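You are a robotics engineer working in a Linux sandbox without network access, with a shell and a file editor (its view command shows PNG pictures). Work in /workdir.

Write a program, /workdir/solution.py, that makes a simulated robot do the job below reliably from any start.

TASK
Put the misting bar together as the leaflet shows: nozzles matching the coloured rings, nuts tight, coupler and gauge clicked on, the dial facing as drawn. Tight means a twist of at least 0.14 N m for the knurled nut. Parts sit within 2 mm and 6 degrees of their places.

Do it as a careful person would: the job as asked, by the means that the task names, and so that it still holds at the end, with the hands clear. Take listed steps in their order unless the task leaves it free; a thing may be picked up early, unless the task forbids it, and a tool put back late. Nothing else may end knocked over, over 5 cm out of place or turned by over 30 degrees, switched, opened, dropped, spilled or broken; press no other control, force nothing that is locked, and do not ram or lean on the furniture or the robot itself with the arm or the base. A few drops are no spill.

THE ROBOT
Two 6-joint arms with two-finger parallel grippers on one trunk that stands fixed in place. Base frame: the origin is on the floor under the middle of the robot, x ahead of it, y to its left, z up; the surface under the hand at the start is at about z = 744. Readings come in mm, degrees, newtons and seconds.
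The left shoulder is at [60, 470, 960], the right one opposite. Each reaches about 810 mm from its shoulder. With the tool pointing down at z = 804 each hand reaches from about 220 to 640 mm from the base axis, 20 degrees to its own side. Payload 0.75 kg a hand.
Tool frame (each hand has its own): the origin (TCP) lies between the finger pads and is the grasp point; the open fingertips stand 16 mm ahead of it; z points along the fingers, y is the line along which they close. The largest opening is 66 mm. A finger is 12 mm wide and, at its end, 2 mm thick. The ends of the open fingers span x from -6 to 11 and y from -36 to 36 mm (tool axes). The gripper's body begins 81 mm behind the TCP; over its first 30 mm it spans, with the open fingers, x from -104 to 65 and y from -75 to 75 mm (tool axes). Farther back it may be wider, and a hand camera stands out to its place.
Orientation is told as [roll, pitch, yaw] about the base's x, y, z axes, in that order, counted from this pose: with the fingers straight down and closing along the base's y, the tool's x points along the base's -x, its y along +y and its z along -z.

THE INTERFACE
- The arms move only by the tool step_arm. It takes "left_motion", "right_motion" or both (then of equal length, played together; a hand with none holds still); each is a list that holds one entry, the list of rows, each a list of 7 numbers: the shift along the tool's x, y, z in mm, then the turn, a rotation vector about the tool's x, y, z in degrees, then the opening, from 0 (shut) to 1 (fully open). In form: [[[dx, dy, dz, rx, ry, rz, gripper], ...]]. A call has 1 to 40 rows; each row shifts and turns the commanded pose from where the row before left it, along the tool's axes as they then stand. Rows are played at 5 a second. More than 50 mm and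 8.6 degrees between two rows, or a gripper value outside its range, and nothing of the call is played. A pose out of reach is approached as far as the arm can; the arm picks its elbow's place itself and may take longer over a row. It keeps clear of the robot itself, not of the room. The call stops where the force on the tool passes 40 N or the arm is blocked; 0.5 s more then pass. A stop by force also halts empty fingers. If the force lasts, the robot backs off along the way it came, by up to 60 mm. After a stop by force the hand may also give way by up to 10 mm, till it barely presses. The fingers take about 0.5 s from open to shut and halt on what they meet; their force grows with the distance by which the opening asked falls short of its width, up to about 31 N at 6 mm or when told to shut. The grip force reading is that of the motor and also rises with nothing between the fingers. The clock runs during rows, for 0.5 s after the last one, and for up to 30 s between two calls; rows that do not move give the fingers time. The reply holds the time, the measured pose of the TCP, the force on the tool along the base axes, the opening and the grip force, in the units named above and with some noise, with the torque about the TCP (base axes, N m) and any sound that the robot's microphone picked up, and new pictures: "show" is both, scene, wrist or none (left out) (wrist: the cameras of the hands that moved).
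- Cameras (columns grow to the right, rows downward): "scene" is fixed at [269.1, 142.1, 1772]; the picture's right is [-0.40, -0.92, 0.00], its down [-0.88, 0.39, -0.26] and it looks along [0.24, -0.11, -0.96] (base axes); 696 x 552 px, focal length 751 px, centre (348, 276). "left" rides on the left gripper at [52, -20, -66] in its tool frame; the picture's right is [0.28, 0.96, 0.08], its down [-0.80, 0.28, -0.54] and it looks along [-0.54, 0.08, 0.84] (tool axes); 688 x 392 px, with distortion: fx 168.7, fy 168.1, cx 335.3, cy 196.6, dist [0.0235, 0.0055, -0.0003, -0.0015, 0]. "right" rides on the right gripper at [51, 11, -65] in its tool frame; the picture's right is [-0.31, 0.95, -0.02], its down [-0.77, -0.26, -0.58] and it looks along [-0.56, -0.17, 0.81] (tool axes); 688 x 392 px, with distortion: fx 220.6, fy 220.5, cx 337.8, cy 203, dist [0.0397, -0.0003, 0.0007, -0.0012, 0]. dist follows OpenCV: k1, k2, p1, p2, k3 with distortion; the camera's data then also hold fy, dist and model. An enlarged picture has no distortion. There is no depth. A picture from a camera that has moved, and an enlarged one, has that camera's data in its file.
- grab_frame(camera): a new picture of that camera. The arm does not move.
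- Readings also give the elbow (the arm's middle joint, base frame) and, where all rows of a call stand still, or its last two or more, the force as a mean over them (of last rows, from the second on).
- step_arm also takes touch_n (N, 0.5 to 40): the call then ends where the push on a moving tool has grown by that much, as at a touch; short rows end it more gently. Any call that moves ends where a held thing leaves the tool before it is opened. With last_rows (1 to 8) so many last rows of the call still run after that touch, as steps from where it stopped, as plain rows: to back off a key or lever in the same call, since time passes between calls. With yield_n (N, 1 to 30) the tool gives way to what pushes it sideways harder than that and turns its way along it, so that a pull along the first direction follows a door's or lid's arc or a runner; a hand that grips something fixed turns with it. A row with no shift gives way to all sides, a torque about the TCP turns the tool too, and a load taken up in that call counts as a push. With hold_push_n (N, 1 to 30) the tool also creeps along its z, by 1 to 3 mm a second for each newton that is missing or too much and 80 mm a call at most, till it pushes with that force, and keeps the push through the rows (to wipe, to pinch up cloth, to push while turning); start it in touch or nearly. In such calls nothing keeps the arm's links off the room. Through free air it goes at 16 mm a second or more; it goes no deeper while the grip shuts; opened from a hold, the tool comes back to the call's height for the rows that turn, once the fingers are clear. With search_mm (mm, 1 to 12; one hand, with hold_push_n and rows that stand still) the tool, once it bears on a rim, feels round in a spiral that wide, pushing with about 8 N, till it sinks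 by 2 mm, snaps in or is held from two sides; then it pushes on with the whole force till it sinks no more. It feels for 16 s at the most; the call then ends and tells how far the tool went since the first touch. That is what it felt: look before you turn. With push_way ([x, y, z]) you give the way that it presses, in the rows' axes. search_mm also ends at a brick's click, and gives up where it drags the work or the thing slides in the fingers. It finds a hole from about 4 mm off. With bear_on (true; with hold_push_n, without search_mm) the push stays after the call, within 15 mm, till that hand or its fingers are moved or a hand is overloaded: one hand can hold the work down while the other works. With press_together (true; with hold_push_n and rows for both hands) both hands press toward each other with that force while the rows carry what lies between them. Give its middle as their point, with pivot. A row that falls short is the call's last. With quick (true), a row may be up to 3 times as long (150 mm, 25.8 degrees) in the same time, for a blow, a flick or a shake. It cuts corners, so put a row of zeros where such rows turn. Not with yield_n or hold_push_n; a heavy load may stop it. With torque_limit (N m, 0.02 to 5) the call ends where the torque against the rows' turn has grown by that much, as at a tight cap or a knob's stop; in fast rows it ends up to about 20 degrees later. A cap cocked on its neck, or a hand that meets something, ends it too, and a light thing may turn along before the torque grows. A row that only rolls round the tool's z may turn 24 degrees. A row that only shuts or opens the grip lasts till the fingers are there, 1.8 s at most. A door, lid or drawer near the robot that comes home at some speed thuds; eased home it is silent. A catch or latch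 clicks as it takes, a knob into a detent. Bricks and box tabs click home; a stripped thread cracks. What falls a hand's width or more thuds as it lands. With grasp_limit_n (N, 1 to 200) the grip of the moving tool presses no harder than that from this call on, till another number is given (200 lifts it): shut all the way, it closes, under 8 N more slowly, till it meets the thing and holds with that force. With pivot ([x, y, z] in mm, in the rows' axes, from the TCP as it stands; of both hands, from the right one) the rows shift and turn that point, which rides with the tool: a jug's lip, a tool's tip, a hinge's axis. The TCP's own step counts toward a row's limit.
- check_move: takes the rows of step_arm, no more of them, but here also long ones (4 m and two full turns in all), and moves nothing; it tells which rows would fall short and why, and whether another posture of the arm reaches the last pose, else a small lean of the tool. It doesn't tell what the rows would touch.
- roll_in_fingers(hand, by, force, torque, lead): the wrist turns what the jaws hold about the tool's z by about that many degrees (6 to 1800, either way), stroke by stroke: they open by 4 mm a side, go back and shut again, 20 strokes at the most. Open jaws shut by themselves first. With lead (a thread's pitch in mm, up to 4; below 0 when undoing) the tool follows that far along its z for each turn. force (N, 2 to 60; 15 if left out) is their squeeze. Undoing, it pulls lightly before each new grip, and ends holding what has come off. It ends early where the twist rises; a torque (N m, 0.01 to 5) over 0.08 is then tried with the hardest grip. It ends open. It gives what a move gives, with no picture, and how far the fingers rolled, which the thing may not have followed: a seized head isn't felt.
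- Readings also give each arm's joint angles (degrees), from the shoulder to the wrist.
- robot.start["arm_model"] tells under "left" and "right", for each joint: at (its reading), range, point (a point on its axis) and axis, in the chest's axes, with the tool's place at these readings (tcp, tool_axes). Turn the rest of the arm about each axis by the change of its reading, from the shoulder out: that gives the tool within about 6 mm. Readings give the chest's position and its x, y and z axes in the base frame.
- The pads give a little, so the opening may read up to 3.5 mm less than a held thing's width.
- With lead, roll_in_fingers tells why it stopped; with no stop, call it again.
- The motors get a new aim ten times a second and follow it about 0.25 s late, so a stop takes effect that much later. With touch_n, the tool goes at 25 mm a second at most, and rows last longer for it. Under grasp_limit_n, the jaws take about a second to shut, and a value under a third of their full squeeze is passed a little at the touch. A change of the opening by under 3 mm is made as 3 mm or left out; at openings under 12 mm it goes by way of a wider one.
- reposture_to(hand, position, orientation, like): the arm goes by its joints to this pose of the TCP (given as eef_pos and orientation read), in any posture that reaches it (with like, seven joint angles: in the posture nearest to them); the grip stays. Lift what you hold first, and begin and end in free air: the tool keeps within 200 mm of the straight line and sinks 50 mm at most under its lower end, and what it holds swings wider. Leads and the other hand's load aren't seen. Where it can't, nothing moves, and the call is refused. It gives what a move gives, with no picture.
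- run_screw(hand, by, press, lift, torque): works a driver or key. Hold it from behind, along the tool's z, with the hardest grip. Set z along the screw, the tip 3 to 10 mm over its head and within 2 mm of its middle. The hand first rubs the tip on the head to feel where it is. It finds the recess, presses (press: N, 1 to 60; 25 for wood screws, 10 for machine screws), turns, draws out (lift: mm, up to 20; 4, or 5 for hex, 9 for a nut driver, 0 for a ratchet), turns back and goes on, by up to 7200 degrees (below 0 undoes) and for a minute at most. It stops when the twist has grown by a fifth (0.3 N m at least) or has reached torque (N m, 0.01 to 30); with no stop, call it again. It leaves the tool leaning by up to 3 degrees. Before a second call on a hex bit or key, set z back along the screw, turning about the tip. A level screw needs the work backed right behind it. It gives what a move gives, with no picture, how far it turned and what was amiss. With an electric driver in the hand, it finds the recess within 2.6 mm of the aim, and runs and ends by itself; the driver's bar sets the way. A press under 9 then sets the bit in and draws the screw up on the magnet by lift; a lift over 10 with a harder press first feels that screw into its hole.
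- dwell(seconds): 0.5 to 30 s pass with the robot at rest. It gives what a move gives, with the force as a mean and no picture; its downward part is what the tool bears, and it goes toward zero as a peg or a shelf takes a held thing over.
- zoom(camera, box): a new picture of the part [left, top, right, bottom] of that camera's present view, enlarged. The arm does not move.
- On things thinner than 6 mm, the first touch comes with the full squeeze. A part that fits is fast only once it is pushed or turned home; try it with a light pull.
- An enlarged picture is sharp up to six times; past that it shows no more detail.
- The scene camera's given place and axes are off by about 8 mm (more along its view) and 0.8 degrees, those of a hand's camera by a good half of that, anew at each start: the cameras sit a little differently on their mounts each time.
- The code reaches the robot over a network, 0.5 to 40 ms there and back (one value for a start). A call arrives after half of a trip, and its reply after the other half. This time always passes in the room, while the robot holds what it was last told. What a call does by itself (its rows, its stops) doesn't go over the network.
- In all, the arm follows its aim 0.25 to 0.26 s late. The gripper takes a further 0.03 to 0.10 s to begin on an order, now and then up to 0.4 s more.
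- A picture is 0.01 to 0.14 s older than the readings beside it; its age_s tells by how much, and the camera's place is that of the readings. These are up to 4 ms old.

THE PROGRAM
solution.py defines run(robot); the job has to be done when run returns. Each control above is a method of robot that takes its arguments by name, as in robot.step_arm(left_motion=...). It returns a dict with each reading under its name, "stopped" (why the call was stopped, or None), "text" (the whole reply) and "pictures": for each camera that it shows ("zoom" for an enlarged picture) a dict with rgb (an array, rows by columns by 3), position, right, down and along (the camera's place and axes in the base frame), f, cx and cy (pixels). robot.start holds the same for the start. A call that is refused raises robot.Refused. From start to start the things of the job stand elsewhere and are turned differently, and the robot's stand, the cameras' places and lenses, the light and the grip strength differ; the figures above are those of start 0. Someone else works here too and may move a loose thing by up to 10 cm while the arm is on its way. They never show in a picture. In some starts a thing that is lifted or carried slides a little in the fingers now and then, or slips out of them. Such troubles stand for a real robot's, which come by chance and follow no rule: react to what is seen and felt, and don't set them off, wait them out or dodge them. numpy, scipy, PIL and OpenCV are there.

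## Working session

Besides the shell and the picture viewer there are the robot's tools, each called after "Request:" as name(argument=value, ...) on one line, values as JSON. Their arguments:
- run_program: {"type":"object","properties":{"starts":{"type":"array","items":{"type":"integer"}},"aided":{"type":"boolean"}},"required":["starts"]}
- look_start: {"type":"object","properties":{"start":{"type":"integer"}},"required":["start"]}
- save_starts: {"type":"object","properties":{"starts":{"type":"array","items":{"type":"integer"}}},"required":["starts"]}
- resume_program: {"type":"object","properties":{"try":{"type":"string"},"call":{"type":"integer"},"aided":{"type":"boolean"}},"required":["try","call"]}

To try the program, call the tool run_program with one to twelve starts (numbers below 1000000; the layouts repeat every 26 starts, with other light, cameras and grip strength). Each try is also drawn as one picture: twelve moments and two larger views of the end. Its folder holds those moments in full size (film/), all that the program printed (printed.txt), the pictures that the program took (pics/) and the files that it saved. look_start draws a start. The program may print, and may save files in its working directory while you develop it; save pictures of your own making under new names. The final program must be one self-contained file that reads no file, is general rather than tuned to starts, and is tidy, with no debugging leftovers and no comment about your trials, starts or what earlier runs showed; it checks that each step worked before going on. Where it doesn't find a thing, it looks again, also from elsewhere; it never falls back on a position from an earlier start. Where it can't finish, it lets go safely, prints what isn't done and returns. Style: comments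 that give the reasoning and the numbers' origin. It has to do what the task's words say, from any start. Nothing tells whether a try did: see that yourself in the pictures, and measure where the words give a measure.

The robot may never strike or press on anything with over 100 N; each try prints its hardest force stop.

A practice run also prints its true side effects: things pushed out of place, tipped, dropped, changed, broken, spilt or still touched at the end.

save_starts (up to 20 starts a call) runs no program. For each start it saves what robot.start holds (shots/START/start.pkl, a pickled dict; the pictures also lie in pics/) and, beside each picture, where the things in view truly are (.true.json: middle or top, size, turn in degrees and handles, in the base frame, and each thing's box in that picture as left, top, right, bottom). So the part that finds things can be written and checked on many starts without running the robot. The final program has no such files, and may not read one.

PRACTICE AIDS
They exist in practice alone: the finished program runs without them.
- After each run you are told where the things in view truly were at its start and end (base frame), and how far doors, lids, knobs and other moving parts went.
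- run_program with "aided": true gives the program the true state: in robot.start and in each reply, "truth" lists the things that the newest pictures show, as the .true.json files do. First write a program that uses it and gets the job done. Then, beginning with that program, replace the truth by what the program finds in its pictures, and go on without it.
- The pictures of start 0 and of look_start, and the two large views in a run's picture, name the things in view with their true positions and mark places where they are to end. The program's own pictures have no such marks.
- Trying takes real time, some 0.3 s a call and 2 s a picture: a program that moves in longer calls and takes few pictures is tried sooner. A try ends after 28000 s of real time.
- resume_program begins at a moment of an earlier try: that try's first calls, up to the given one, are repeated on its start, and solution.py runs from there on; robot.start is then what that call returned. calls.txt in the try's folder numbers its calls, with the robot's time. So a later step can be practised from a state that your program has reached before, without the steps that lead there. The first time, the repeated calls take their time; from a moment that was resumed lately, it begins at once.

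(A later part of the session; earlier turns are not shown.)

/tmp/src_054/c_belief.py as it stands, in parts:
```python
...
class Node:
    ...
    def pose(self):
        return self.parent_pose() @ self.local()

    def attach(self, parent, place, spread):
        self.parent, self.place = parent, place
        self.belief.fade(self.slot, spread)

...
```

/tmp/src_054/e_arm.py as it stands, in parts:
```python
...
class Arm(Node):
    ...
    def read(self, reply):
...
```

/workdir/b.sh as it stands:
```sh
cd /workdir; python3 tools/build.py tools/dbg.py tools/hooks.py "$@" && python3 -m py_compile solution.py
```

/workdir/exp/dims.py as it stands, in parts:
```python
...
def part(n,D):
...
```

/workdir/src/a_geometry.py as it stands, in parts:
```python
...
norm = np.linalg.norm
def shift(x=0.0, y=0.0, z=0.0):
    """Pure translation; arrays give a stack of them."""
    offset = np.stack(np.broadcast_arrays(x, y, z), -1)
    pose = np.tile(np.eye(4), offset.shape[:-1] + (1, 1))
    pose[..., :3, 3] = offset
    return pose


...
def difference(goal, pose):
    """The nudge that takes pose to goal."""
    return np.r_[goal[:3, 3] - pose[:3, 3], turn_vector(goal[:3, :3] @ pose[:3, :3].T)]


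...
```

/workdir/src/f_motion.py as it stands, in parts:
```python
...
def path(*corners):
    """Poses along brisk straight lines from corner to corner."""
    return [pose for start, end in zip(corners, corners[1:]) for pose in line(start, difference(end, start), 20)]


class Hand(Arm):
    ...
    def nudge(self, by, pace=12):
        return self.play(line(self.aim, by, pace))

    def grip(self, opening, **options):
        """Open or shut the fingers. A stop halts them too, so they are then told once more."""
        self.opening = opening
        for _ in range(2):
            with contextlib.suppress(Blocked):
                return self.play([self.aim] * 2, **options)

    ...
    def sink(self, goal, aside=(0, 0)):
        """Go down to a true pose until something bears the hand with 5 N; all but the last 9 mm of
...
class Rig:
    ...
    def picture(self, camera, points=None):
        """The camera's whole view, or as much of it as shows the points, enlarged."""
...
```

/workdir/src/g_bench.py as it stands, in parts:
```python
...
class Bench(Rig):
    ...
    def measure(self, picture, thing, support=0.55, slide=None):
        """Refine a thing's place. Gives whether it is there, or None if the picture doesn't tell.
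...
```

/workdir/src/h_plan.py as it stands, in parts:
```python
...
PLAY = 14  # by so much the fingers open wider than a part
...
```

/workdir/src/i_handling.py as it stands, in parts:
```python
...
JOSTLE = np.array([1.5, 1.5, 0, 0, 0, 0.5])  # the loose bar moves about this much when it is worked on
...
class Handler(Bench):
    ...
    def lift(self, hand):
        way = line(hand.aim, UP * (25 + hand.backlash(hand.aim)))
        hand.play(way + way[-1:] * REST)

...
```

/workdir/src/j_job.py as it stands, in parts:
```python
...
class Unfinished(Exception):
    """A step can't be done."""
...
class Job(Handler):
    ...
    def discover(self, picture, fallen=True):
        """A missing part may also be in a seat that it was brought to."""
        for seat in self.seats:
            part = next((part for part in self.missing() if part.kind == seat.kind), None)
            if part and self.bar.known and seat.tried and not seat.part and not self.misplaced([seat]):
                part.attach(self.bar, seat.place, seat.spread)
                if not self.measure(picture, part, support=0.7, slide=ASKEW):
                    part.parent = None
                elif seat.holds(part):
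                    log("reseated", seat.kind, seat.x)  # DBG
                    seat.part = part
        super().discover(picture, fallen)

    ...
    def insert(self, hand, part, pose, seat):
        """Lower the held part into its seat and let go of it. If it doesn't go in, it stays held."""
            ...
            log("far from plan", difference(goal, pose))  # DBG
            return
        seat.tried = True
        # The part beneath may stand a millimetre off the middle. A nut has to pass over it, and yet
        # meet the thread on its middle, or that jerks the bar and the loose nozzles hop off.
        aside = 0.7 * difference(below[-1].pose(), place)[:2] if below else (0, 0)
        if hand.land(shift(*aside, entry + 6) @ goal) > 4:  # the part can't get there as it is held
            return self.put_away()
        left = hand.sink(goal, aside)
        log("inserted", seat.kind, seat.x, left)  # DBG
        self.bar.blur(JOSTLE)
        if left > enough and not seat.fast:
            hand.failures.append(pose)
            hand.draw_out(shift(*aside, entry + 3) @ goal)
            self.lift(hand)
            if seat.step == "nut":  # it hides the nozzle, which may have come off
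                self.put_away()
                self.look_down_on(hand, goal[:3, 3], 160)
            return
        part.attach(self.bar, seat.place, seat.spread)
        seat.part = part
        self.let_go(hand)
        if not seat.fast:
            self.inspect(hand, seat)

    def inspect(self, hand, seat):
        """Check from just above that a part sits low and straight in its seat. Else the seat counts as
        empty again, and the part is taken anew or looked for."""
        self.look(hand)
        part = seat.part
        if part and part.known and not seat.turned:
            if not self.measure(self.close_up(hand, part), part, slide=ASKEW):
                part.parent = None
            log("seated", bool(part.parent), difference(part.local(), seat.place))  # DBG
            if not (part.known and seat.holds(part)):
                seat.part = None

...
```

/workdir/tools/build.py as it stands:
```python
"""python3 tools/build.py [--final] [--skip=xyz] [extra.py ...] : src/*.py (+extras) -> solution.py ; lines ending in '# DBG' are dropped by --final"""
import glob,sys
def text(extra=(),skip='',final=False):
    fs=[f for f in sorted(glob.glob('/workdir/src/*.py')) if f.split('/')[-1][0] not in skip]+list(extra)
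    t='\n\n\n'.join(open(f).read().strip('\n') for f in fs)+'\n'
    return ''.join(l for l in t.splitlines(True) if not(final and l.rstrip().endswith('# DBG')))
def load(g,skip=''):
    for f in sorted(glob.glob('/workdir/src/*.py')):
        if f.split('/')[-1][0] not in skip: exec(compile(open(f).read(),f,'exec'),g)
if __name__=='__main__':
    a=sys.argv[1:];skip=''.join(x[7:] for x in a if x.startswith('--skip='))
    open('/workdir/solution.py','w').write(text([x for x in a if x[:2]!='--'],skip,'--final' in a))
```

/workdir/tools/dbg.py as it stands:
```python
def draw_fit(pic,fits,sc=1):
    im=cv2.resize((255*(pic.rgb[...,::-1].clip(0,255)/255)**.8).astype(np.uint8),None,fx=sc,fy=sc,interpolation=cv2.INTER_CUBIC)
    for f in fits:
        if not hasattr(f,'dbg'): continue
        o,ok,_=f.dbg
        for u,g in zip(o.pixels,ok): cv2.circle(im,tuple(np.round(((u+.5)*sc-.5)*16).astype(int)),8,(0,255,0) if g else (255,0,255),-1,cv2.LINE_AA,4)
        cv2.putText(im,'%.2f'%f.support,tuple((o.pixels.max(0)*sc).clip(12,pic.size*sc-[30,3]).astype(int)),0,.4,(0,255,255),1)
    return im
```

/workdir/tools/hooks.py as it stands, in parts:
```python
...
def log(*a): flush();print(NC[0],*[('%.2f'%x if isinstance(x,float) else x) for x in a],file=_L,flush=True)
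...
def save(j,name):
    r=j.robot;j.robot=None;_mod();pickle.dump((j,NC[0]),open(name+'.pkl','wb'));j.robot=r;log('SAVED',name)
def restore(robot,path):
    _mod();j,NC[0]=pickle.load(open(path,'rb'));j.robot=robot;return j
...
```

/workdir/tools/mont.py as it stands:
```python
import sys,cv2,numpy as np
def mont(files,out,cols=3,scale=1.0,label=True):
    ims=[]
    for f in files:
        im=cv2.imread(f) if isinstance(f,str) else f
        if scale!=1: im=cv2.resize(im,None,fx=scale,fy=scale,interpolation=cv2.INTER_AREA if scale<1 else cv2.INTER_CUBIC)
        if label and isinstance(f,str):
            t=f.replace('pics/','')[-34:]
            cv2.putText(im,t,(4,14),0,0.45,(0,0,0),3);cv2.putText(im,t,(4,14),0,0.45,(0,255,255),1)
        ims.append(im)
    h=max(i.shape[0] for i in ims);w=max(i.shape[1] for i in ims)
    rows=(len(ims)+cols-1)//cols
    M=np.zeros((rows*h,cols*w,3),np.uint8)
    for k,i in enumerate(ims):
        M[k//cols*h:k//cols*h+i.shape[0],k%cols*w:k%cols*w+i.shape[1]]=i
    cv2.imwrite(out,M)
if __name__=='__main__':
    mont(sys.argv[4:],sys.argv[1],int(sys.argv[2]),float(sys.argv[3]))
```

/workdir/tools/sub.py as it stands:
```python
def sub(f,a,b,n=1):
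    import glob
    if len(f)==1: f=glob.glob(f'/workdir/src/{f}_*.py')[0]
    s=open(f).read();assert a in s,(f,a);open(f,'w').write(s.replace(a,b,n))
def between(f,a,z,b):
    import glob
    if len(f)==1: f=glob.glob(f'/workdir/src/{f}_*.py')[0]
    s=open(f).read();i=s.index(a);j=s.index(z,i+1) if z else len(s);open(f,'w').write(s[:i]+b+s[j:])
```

```bash
cd /workdir && rm -f v/a.png; P=runs/077_start2075/pics; python3 tools/mont.py v/a.png 2 1 $P/466_right.png $P/467_zoom.png $P/479_right.png $P/455_zoom.png; ls $P | grep -v png | sort -n | awk -F_ '$1>465 && $1<481' | tr '\n' ' '
```

```text
466_right.json 467_zoom.json 479_right.json 
```

View /workdir/v/a.png

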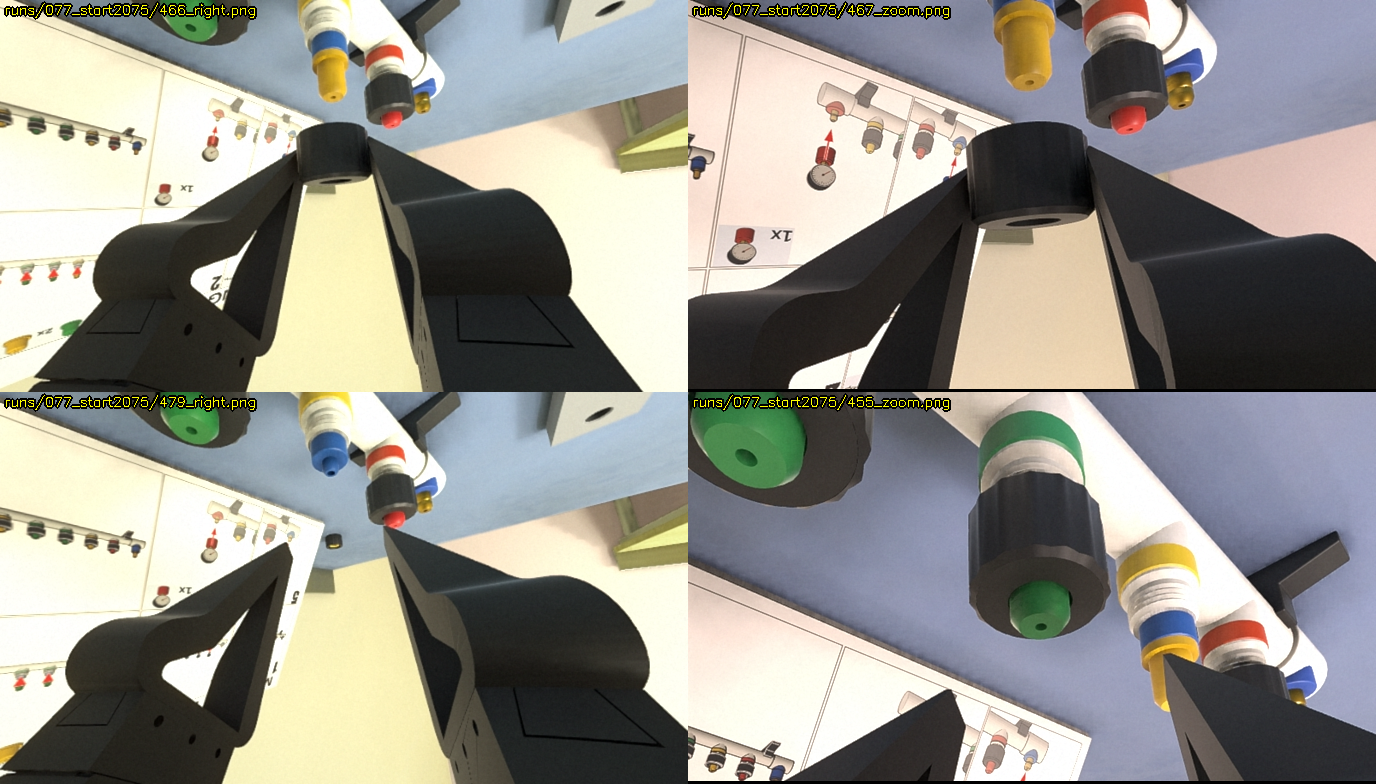

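```bash
cd /workdir && cat > solution.py <<'E'
def run(robot):
    def show(tag,r):
        print(tag,r['text'].replace('\n',' | ')[:0],{k:r[k] for k in r if k.startswith('right_') and 'elbow' not in k},[l for l in r['text'].split('\n') if not l.startswith(('left_','right_','chest'))])
        t=robot.grab_frame(camera='right')['truth']
        t=t['things'] if isinstance(t,dict) else t
        print([(x['name'][:8],*x['centre'],x.get('tilt')) for x in t if x['name']=='misting bar' or x['centre'][1]>60 and ('nut' in x['name'] or 'yellow' in x['name'])])
    show('start',robot.start)
    robot.zoom(camera='right',box=[230,80,440,200])
E
```

```text
(no output)
```

Request:
resume_program(try="077_start2075", call=428, aided=true)

```text
start 2075: the program ran to its end; ended at 760 s after 2 calls; force stops 0; side effects: mb nut4 is still touched; picture: runs/078_start2075/film.png
truly, at the start (base frame, mm): misting bar middle [533.0, 31.0, 772.0], turned -90.0 degrees; strainer middle [333.0, 232.0, 758.0], turned -135.0 degrees; red nozzle middle [371.0, -309.0, 749.0], turned -114.0 degrees; strainer middle [329.0, 119.0, 758.0], turned 13.0 degrees; yellow nozzle middle [382.0, -406.0, 749.0], turned 134.0 degrees; strainer middle [477.0, 323.0, 758.0], turned -11.0 degrees; green nozzle middle [341.0, 196.0, 749.0], turned -104.0 degrees; strainer middle [604.0, 79.0, 758.0], turned 85.0 degrees; green nozzle middle [385.0, -53.0, 749.0], turned -171.0 degrees; strainer middle [443.0, 326.0, 758.0], turned 154.0 degrees; yellow nozzle middle [614.0, -169.0, 749.0], turned 137.0 degrees; knurled nut middle [401.0, -361.0, 750.0], turned 54.0 degrees; knurled nut middle [444.0, 15.0, 750.0], turned -92.0 degrees; knurled nut middle [368.0,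 -269.0, 750.0], turned 13.0 degrees; knurled nut middle [329.0, -237.0, 750.0], turned -14.0 degrees; knurled nut middle [536.0, -233.0, 750.0], turned -32.0 degrees
truly, at the end (base frame, mm): misting bar middle [527.0, 32.0, 772.0], turned -90.0 degrees; strainer middle [527.0, 32.0, 800.0], turned 166.0 degrees; red nozzle middle [527.0, 153.0, 822.0], turned 164.0 degrees; strainer middle [528.0, -88.0, 800.0], turned -75.0 degrees; yellow nozzle middle [528.0, -87.0, 822.0], turned 27.0 degrees; green nozzle middle [527.0, 33.0, 822.0], turned 172.0 degrees; strainer middle [527.0, -27.0, 800.0], turned 61.0 degrees; green nozzle middle [527.0, -28.0, 822.0], turned -150.0 degrees; strainer middle [528.0, 93.0, 801.0], turned 56.0 degrees; yellow nozzle middle [531.0, 93.0, 823.0], turned 95.0 degrees; knurled nut middle [528.0, -88.0, 814.0], turned 22.0 degrees; knurled nut middle [527.0, 152.0, 814.0], turned -123.0 degrees; knurled nut middle [527.0, 32.0, 814.0], turned -18.0 degrees; knurled nut middle [527.0, -28.0, 814.0], turned -64.0 degrees; knurled nut middle [532.0, 93.0, 816.0], turned -35.0 degrees; hose coupler middle [316.0, -158.0, 753.0], turned 175.0 degrees
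start  {'right_eef_pos': [517.1, 101.8, 837.3], 'right_orientation': [-2.1, -49.2, 60.2], 'right_wrist_force': [-7.8, -7.9, 1.5], 'right_torque': [0.1, -0.06, -0.01], 'right_gripper_width': 30.8, 'right_grip_force': 30.9, 'right_joint angles': [49.7, 62.0, 0.0, 43.5, 13.4, 26.2, -19.0]} ['time_s: 760.4', "right joints allow a turn about the tool's z of: [190.0, -150.0]"]
[('misting ', 527.0, 32.0, 772.0, 0), ('yellow n', 531.0, 93.0, 823.0, 8), ('knurled ', 527.0, 152.0, 814.0, 0), ('knurled ', 532.0, 93.0, 816.0, 6)]
```

Request:
resume_program(try="077_start2075", call=429, aided=true)

```text
start 2075: the program ran to its end; ended at 762 s after 2 calls; force stops 0; side effects: none; picture: runs/079_start2075/film.png
truly, at the start (base frame, mm): misting bar middle [533.0, 31.0, 772.0], turned -90.0 degrees; strainer middle [333.0, 232.0, 758.0], turned -135.0 degrees; red nozzle middle [371.0, -309.0, 749.0], turned -114.0 degrees; strainer middle [329.0, 119.0, 758.0], turned 13.0 degrees; yellow nozzle middle [382.0, -406.0, 749.0], turned 134.0 degrees; strainer middle [477.0, 323.0, 758.0], turned -11.0 degrees; green nozzle middle [341.0, 196.0, 749.0], turned -104.0 degrees; strainer middle [604.0, 79.0, 758.0], turned 85.0 degrees; green nozzle middle [385.0, -53.0, 749.0], turned -171.0 degrees; strainer middle [443.0, 326.0, 758.0], turned 154.0 degrees; yellow nozzle middle [614.0, -169.0, 749.0], turned 137.0 degrees; knurled nut middle [401.0, -361.0, 750.0], turned 54.0 degrees; knurled nut middle [444.0, 15.0, 750.0], turned -92.0 degrees; knurled nut middle [368.0, -269.0, 750.0], turned 13.0 degrees; knurled nut middle [329.0, -237.0, 750.0], turned -14.0 degrees; knurled nut middle [536.0, -233.0, 750.0], turned -32.0 degrees
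truly, at the end (base frame, mm): misting bar middle [527.0, 32.0, 772.0], turned -90.0 degrees; red nozzle middle [527.0, 153.0, 822.0], turned 164.0 degrees; yellow nozzle middle [527.0, -87.0, 822.0], turned 27.0 degrees; green nozzle middle [527.0, 33.0, 822.0], turned 172.0 degrees; strainer middle [528.0, 92.0, 800.0], turned 51.0 degrees; yellow nozzle middle [741.0, 334.0, 749.0], turned -21.0 degrees; knurled nut middle [527.0, -88.0, 814.0], turned 22.0 degrees; knurled nut middle [527.0, 152.0, 814.0], turned -123.0 degrees; knurled nut middle [527.0, 32.0, 814.0], turned -18.0 degrees; knurled nut middle [527.0, -28.0, 814.0], turned -64.0 degrees; knurled nut middle [749.0, 338.0, 758.0], turned 102.0 degrees; hose coupler middle [316.0, -158.0, 753.0], turned 175.0 degrees; pressure gauge middle [694.0, -306.0, 752.0], turned -78.0 degrees; strainer holder middle [408.0, 189.0, 750.0], turned -94.0 degrees; leaflet middle [779.0, 50.0, 872.0], turned -93.0 degrees
start  {'right_eef_pos': [516.9, 101.8, 837.5], 'right_orientation': [-2.0, -49.0, 60.3], 'right_wrist_force': [-8.6, -10.5, 1.9], 'right_mean force': [-8.38, -9.09, 1.61], 'right_torque': [0.14, -0.12, -0.03], 'right_gripper_width': 45.8, 'right_grip_force': 0.1, 'right_joint angles': [49.7, 62.1, 0.0, 43.3, 13.4, 26.5, -19.0]} ['time_s: 761.5', "right joints allow a turn about the tool's z of: [190.0, -150.0]"]
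[('misting ', 527.0, 32.0, 772.0, 0), ('yellow n', 741.0, 336.0, 749.0, 128), ('knurled ', 527.0, 152.0, 814.0, 0), ('knurled ', 748.0, 343.0, 759.0, 131)]
```

```bash
cd /workdir && cp keep/final_077.py solution.py
```

```text
(no output)
```

```bash
cd /workdir; cat > solution.py <<'E'
def run(robot):
    r=robot.start
    print([r['right_'+k] for k in ('eef_pos','orientation','wrist_force','joint angles')])
    t=robot.grab_frame(camera='right')['truth']
    t=t['things'] if isinstance(t,dict) else t
    print([(x['name'][:8],*x['centre'],x.get('tilt')) for x in t if x['name']=='misting bar' or x['centre'][1]>60 and ('nut' in x['name'] or 'yellow' in x['name'])])
E
```

```text
(no output)
```

Request:
resume_program(try="077_start2075", call=420, aided=true)

```text
start 2075: the program ran to its end; ended at 745 s after 1 calls; force stops 0; side effects: mb nut4 is still touched; picture: runs/080_start2075/film.png
truly, at the start (base frame, mm): misting bar middle [533.0, 31.0, 772.0], turned -90.0 degrees; strainer middle [333.0, 232.0, 758.0], turned -135.0 degrees; red nozzle middle [371.0, -309.0, 749.0], turned -114.0 degrees; strainer middle [329.0, 119.0, 758.0], turned 13.0 degrees; yellow nozzle middle [382.0, -406.0, 749.0], turned 134.0 degrees; strainer middle [477.0, 323.0, 758.0], turned -11.0 degrees; green nozzle middle [341.0, 196.0, 749.0], turned -104.0 degrees; strainer middle [604.0, 79.0, 758.0], turned 85.0 degrees; green nozzle middle [385.0, -53.0, 749.0], turned -171.0 degrees; strainer middle [443.0, 326.0, 758.0], turned 154.0 degrees; yellow nozzle middle [614.0, -169.0, 749.0], turned 137.0 degrees; knurled nut middle [401.0, -361.0, 750.0], turned 54.0 degrees; knurled nut middle [444.0, 15.0, 750.0], turned -92.0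 degrees; knurled nut middle [368.0, -269.0, 750.0], turned 13.0 degrees; knurled nut middle [329.0, -237.0, 750.0], turned -14.0 degrees; knurled nut middle [536.0, -233.0, 750.0], turned -32.0 degrees
truly, at the end (base frame, mm): misting bar middle [531.0, 33.0, 772.0], turned -90.0 degrees; strainer middle [531.0, 33.0, 800.0], turned 170.0 degrees; red nozzle middle [531.0, 154.0, 822.0], turned 175.0 degrees; strainer middle [530.0, -87.0, 800.0], turned -68.0 degrees; yellow nozzle middle [530.0, -87.0, 822.0], turned 51.0 degrees; green nozzle middle [531.0, 33.0, 822.0], turned -171.0 degrees; strainer middle [530.0, -26.0, 800.0], turned 65.0 degrees; green nozzle middle [530.0, -27.0, 822.0], turned -135.0 degrees; strainer middle [531.0, 94.0, 800.0], turned 55.0 degrees; yellow nozzle middle [532.0, 94.0, 822.0], turned 102.0 degrees; knurled nut middle [530.0, -87.0, 814.0], turned 21.0 degrees; knurled nut middle [532.0, 153.0, 814.0], turned -123.0 degrees; knurled nut middle [531.0, 33.0, 814.0], turned -19.0 degrees; knurled nut middle [531.0, -27.0, 814.0], turned -65.0 degrees; knurled nut middle [530.0, 92.0, 847.0], turned -33.0 degrees; hose coupler middle [316.0, -158.0, 753.0], turned 175.0 degrees
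[[515.9, 101.1, 869.7], [-2.3, -48.9, 60.3], [4.0, 4.4, 0.9], [49.9, 59.0, 0.0, 43.1, 11.2, 29.7, -16.7]]
[('misting ', 531.0, 33.0, 772.0, 0), ('yellow n', 532.0, 94.0, 822.0, 0), ('knurled ', 532.0, 153.0, 814.0, 0), ('knurled ', 530.0, 92.0, 847.0, 1)]
```

Request:
resume_program(try="077_start2075", call=425, aided=true)

```text
start 2075: the program ran to its end; ended at 754 s after 1 calls; force stops 0; side effects: mb nut4 is still touched; picture: runs/081_start2075/film.png
truly, at the start (base frame, mm): misting bar middle [533.0, 31.0, 772.0], turned -90.0 degrees; strainer middle [333.0, 232.0, 758.0], turned -135.0 degrees; red nozzle middle [371.0, -309.0, 749.0], turned -114.0 degrees; strainer middle [329.0, 119.0, 758.0], turned 13.0 degrees; yellow nozzle middle [382.0, -406.0, 749.0], turned 134.0 degrees; strainer middle [477.0, 323.0, 758.0], turned -11.0 degrees; green nozzle middle [341.0, 196.0, 749.0], turned -104.0 degrees; strainer middle [604.0, 79.0, 758.0], turned 85.0 degrees; green nozzle middle [385.0, -53.0, 749.0], turned -171.0 degrees; strainer middle [443.0, 326.0, 758.0], turned 154.0 degrees; yellow nozzle middle [614.0, -169.0, 749.0], turned 137.0 degrees; knurled nut middle [401.0, -361.0, 750.0], turned 54.0 degrees; knurled nut middle [444.0, 15.0, 750.0], turned -92.0 degrees; knurled nut middle [368.0, -269.0, 750.0], turned 13.0 degrees; knurled nut middle [329.0, -237.0, 750.0], turned -14.0 degrees; knurled nut middle [536.0, -233.0, 750.0], turned -32.0 degrees
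truly, at the end (base frame, mm): misting bar middle [531.0, 33.0, 772.0], turned -90.0 degrees; red nozzle middle [531.0, 154.0, 822.0], turned 175.0 degrees; yellow nozzle middle [530.0, -87.0, 822.0], turned 51.0 degrees; green nozzle middle [531.0, 33.0, 822.0], turned -171.0 degrees; green nozzle middle [530.0, -27.0, 822.0], turned -135.0 degrees; strainer middle [531.0, 94.0, 800.0], turned 55.0 degrees; yellow nozzle middle [532.0, 94.0, 822.0], turned 102.0 degrees; knurled nut middle [530.0, -87.0, 814.0], turned 21.0 degrees; knurled nut middle [532.0, 153.0, 814.0], turned -123.0 degrees; knurled nut middle [531.0, 33.0, 814.0], turned -19.0 degrees; knurled nut middle [531.0, -27.0, 814.0], turned -65.0 degrees; knurled nut middle [531.0, 93.0, 834.0], turned -33.0 degrees; hose coupler middle [316.0, -158.0, 753.0], turned 175.0 degrees; pressure gauge middle [694.0, -306.0, 752.0], turned -78.0 degrees; strainer holder middle [408.0, 189.0, 750.0], turned -94.0 degrees; leaflet middle [779.0, 50.0, 872.0], turned -93.0 degrees
[[516.8, 102.8, 856.4], [-2.3, -49.7, 60.3], [1.3, 1.6, 2.1], [49.9, 60.2, 0.0, 43.6, 12.3, 27.3, -17.8]]
[('misting ', 531.0, 33.0, 772.0, 0), ('yellow n', 532.0, 94.0, 822.0, 0), ('knurled ', 532.0, 153.0, 814.0, 0), ('knurled ', 531.0, 93.0, 834.0, 0)]
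```

Request:
resume_program(try="077_start2075", call=427, aided=true)

```text
start 2075: the program ran to its end; ended at 758 s after 1 calls; force stops 0; side effects: mb nut4 is still touched; picture: runs/082_start2075/film.png
truly, at the start (base frame, mm): misting bar middle [533.0, 31.0, 772.0], turned -90.0 degrees; strainer middle [333.0, 232.0, 758.0], turned -135.0 degrees; red nozzle middle [371.0, -309.0, 749.0], turned -114.0 degrees; strainer middle [329.0, 119.0, 758.0], turned 13.0 degrees; yellow nozzle middle [382.0, -406.0, 749.0], turned 134.0 degrees; strainer middle [477.0, 323.0, 758.0], turned -11.0 degrees; green nozzle middle [341.0, 196.0, 749.0], turned -104.0 degrees; strainer middle [604.0, 79.0, 758.0], turned 85.0 degrees; green nozzle middle [385.0, -53.0, 749.0], turned -171.0 degrees; strainer middle [443.0, 326.0, 758.0], turned 154.0 degrees; yellow nozzle middle [614.0, -169.0, 749.0], turned 137.0 degrees; knurled nut middle [401.0, -361.0, 750.0], turned 54.0 degrees; knurled nut middle [444.0, 15.0, 750.0], turned -92.0 degrees; knurled nut middle [368.0, -269.0, 750.0], turned 13.0 degrees; knurled nut middle [329.0, -237.0, 750.0], turned -14.0 degrees; knurled nut middle [536.0, -233.0, 750.0], turned -32.0 degrees
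truly, at the end (base frame, mm): misting bar middle [531.0, 33.0, 772.0], turned -90.0 degrees; red nozzle middle [531.0, 154.0, 822.0], turned 175.0 degrees; yellow nozzle middle [530.0, -87.0, 822.0], turned 51.0 degrees; green nozzle middle [531.0, 33.0, 822.0], turned -171.0 degrees; strainer middle [530.0, 93.0, 800.0], turned 55.0 degrees; yellow nozzle middle [530.0, 93.0, 822.0], turned 102.0 degrees; knurled nut middle [530.0, -87.0, 814.0], turned 21.0 degrees; knurled nut middle [532.0, 153.0, 814.0], turned -123.0 degrees; knurled nut middle [531.0, 33.0, 814.0], turned -19.0 degrees; knurled nut middle [531.0, -27.0, 814.0], turned -65.0 degrees; knurled nut middle [529.0, 92.0, 820.0], turned -33.0 degrees; hose coupler middle [316.0, -158.0, 753.0], turned 175.0 degrees; pressure gauge middle [694.0, -306.0, 752.0], turned -78.0 degrees; strainer holder middle [408.0, 189.0, 750.0], turned -94.0 degrees; leaflet middle [779.0, 50.0, 872.0], turned -93.0 degrees
[[515.2, 101.7, 842.2], [-2.1, -49.0, 60.3], [-5.9, -6.1, 1.9], [49.9, 61.2, 0.0, 44.1, 13.0, 26.5, -18.5]]
[('misting ', 531.0, 33.0, 772.0, 0), ('yellow n', 530.0, 93.0, 822.0, 0), ('knurled ', 532.0, 153.0, 814.0, 0), ('knurled ', 529.0, 92.0, 820.0, 1)]
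```

```bash
cd /workdir && cp keep/final_077.py solution.py
```

```text
(no output)
```

```bash
cd /workdir && cat > exp/x22.py <<'E'
def run(robot):
    j=restore(robot,'/workdir/runs/073_start2065/p20.pkl')
    for h in j.hands: h.read(robot.start);h.aim=h.reading.copy()
    h=j.hands[1];h.opening=0
    def show(tag):
        t=robot.grab_frame(camera='right')['truth']
        t=t['things'] if isinstance(t,dict) else t
        print(tag,h.reading[:3,3],h.force,[(x['name'][:8],*x['centre'],x.get('tilt')) for x in t if x['name']=='misting bar' or x['centre'][1]>60 and ('nut' in x['name'] or 'yellow' in x['name'])])
    show('start');goal=shift(-3.5,-.7,-1.5)@h.pose()
    for k in range(3):
        by=difference(goal,h.pose())[:2]
        if norm(by)<1.5: break
        h.nudge(by,.7);show('nudge')
    h.grip(h.width+1+PLAY);show('open');j.lift(h);show('lift')
E
bash b.sh exp/x22.py
```

```text
(no output)
```

Request:
resume_program(try="077_start2075", call=428, aided=true)

```text
start 2075: the program ran to its end; ended at 769 s after 11 calls; force stops 0; side effects: none; picture: runs/083_start2075/film.png
truly, at the start (base frame, mm): misting bar middle [533.0, 31.0, 772.0], turned -90.0 degrees; strainer middle [333.0, 232.0, 758.0], turned -135.0 degrees; red nozzle middle [371.0, -309.0, 749.0], turned -114.0 degrees; strainer middle [329.0, 119.0, 758.0], turned 13.0 degrees; yellow nozzle middle [382.0, -406.0, 749.0], turned 134.0 degrees; strainer middle [477.0, 323.0, 758.0], turned -11.0 degrees; green nozzle middle [341.0, 196.0, 749.0], turned -104.0 degrees; strainer middle [604.0, 79.0, 758.0], turned 85.0 degrees; green nozzle middle [385.0, -53.0, 749.0], turned -171.0 degrees; strainer middle [443.0, 326.0, 758.0], turned 154.0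 degrees; yellow nozzle middle [614.0, -169.0, 749.0], turned 137.0 degrees; knurled nut middle [401.0, -361.0, 750.0], turned 54.0 degrees; knurled nut middle [444.0, 15.0, 750.0], turned -92.0 degrees; knurled nut middle [368.0, -269.0, 750.0], turned 13.0 degrees; knurled nut middle [329.0, -237.0, 750.0], turned -14.0 degrees; knurled nut middle [536.0, -233.0, 750.0], turned -32.0 degrees
truly, at the end (base frame, mm): misting bar middle [527.0, 32.0, 772.0], turned -90.0 degrees; red nozzle middle [527.0, 152.0, 822.0], turned 164.0 degrees; yellow nozzle middle [527.0, -88.0, 822.0], turned 27.0 degrees; green nozzle middle [527.0, 32.0, 822.0], turned 172.0 degrees; yellow nozzle middle [526.0, 92.0, 822.0], turned 93.0 degrees; knurled nut middle [527.0, -88.0, 814.0], turned 22.0 degrees; knurled nut middle [527.0, 152.0, 814.0], turned -123.0 degrees; knurled nut middle [527.0, 32.0, 814.0], turned -18.0 degrees; knurled nut middle [527.0, -28.0, 814.0], turned -64.0 degrees; knurled nut middle [527.0, 92.0, 814.0], turned -36.0 degrees; hose coupler middle [316.0, -158.0, 753.0], turned 175.0 degrees; pressure gauge middle [694.0, -306.0, 752.0], turned -78.0 degrees; strainer holder middle [408.0, 189.0, 750.0], turned -94.0 degrees; leaflet middle [779.0, 50.0, 872.0], turned -93.0 degrees
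start [517.1 101.8 837.3] [-7.8 -7.9  1.5] [('misting ', 527.0, 32.0, 772.0, 0), ('yellow n', 531.0, 93.0, 823.0, 8), ('knurled ', 527.0, 152.0, 814.0, 0), ('knurled ', 532.0, 93.0, 816.0, 6)]
nudge [517.2 101.6 835.9] [6.4 8.9 4.3] [('misting ', 527.0, 32.0, 772.0, 0), ('yellow n', 532.0, 93.0, 823.0, 9), ('knurled ', 527.0, 152.0, 814.0, 0), ('knurled ', 532.0, 93.0, 815.0, 5)]
nudge [515.1  99.6 835.4] [10.1 10.6  3.7] [('misting ', 527.0, 32.0, 772.0, 0), ('yellow n', 529.0, 92.0, 822.0, 2), ('knurled ', 527.0, 152.0, 814.0, 0), ('knurled ', 530.0, 91.0, 814.0, 0)]
nudge [515.   99.6 835.4] [7.8 6.  3.8] [('misting ', 527.0, 32.0, 772.0, 0), ('yellow n', 529.0, 92.0, 822.0, 1), ('knurled ', 527.0, 152.0, 814.0, 0), ('knurled ', 530.0, 91.0, 814.0, 0)]
open [512.   99.9 833. ] [-0.3 -1.7  0.2] [('misting ', 527.0, 32.0, 772.0, 0), ('yellow n', 527.0, 93.0, 822.0, 0), ('knurled ', 527.0, 152.0, 814.0, 0), ('knurled ', 527.0, 92.0, 814.0, 0)]
lift [507.   96.9 877.8] [-0.7 -1.5 -4.5] [('misting ', 527.0, 32.0, 772.0, 0), ('yellow n', 526.0, 92.0, 822.0, 0), ('knurled ', 527.0, 152.0, 814.0, 0), ('knurled ', 527.0, 92.0, 814.0, 0)]
```

```bash
cd /workdir && cp keep/final_077.py solution.py
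```

```text
(no output)
```

```bash
cd /workdir && cp -r src keep/src_077 && python3 - <<'E'
import sys;sys.path.insert(0,'tools')
from sub import *
sub('j','''            return
        part.attach(self.bar, seat.place, seat.spread)
        seat.part = part
''','''            return
        if seat.step == "nut":
            self.follow_bar(hand, part, seat)
        part.attach(self.bar, seat.place, seat.spread)
        seat.part = part
''')
sub('j','''    def inspect(self, hand, seat):''','''    def follow_bar(self, hand, nut, seat):
        """The bar may jerk aside as a nut meets its thread. A nut that is let go askew is flung off."""
        if self.measure(self.picture(hand.camera), self.bar, slide=3 * JOSTLE):
            for _ in range(3):
                by = difference(self.bar.pose() @ seat.place, nut.pose())[:2]
                if _ == 0 or norm(by) > 2.5: log("follow", _, by, float(norm(by)))  # DBG
                if norm(by) > 2.5:
                    hand.nudge(by, 0.7)

    def inspect(self, hand, seat):''')
sub('j','''        left = hand.sink(goal, aside)
''','''        if seat.step == "nut": save(self, f"nut{seat.x}")  # DBG
        left = hand.sink(goal, aside)
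''')
E
cat > exp/upto_nuts.py <<'E'
def _stop(self,seat): raise Unfinished('test ends')
Job.screw=_stop
_run=run
def run(robot):
    import io
    with contextlib.redirect_stdout(io.StringIO()) as s: _run(robot)
    print(s.getvalue().split('\n')[0])
E
bash b.sh exp/upto_nuts.py
```

```text
(no output)
```

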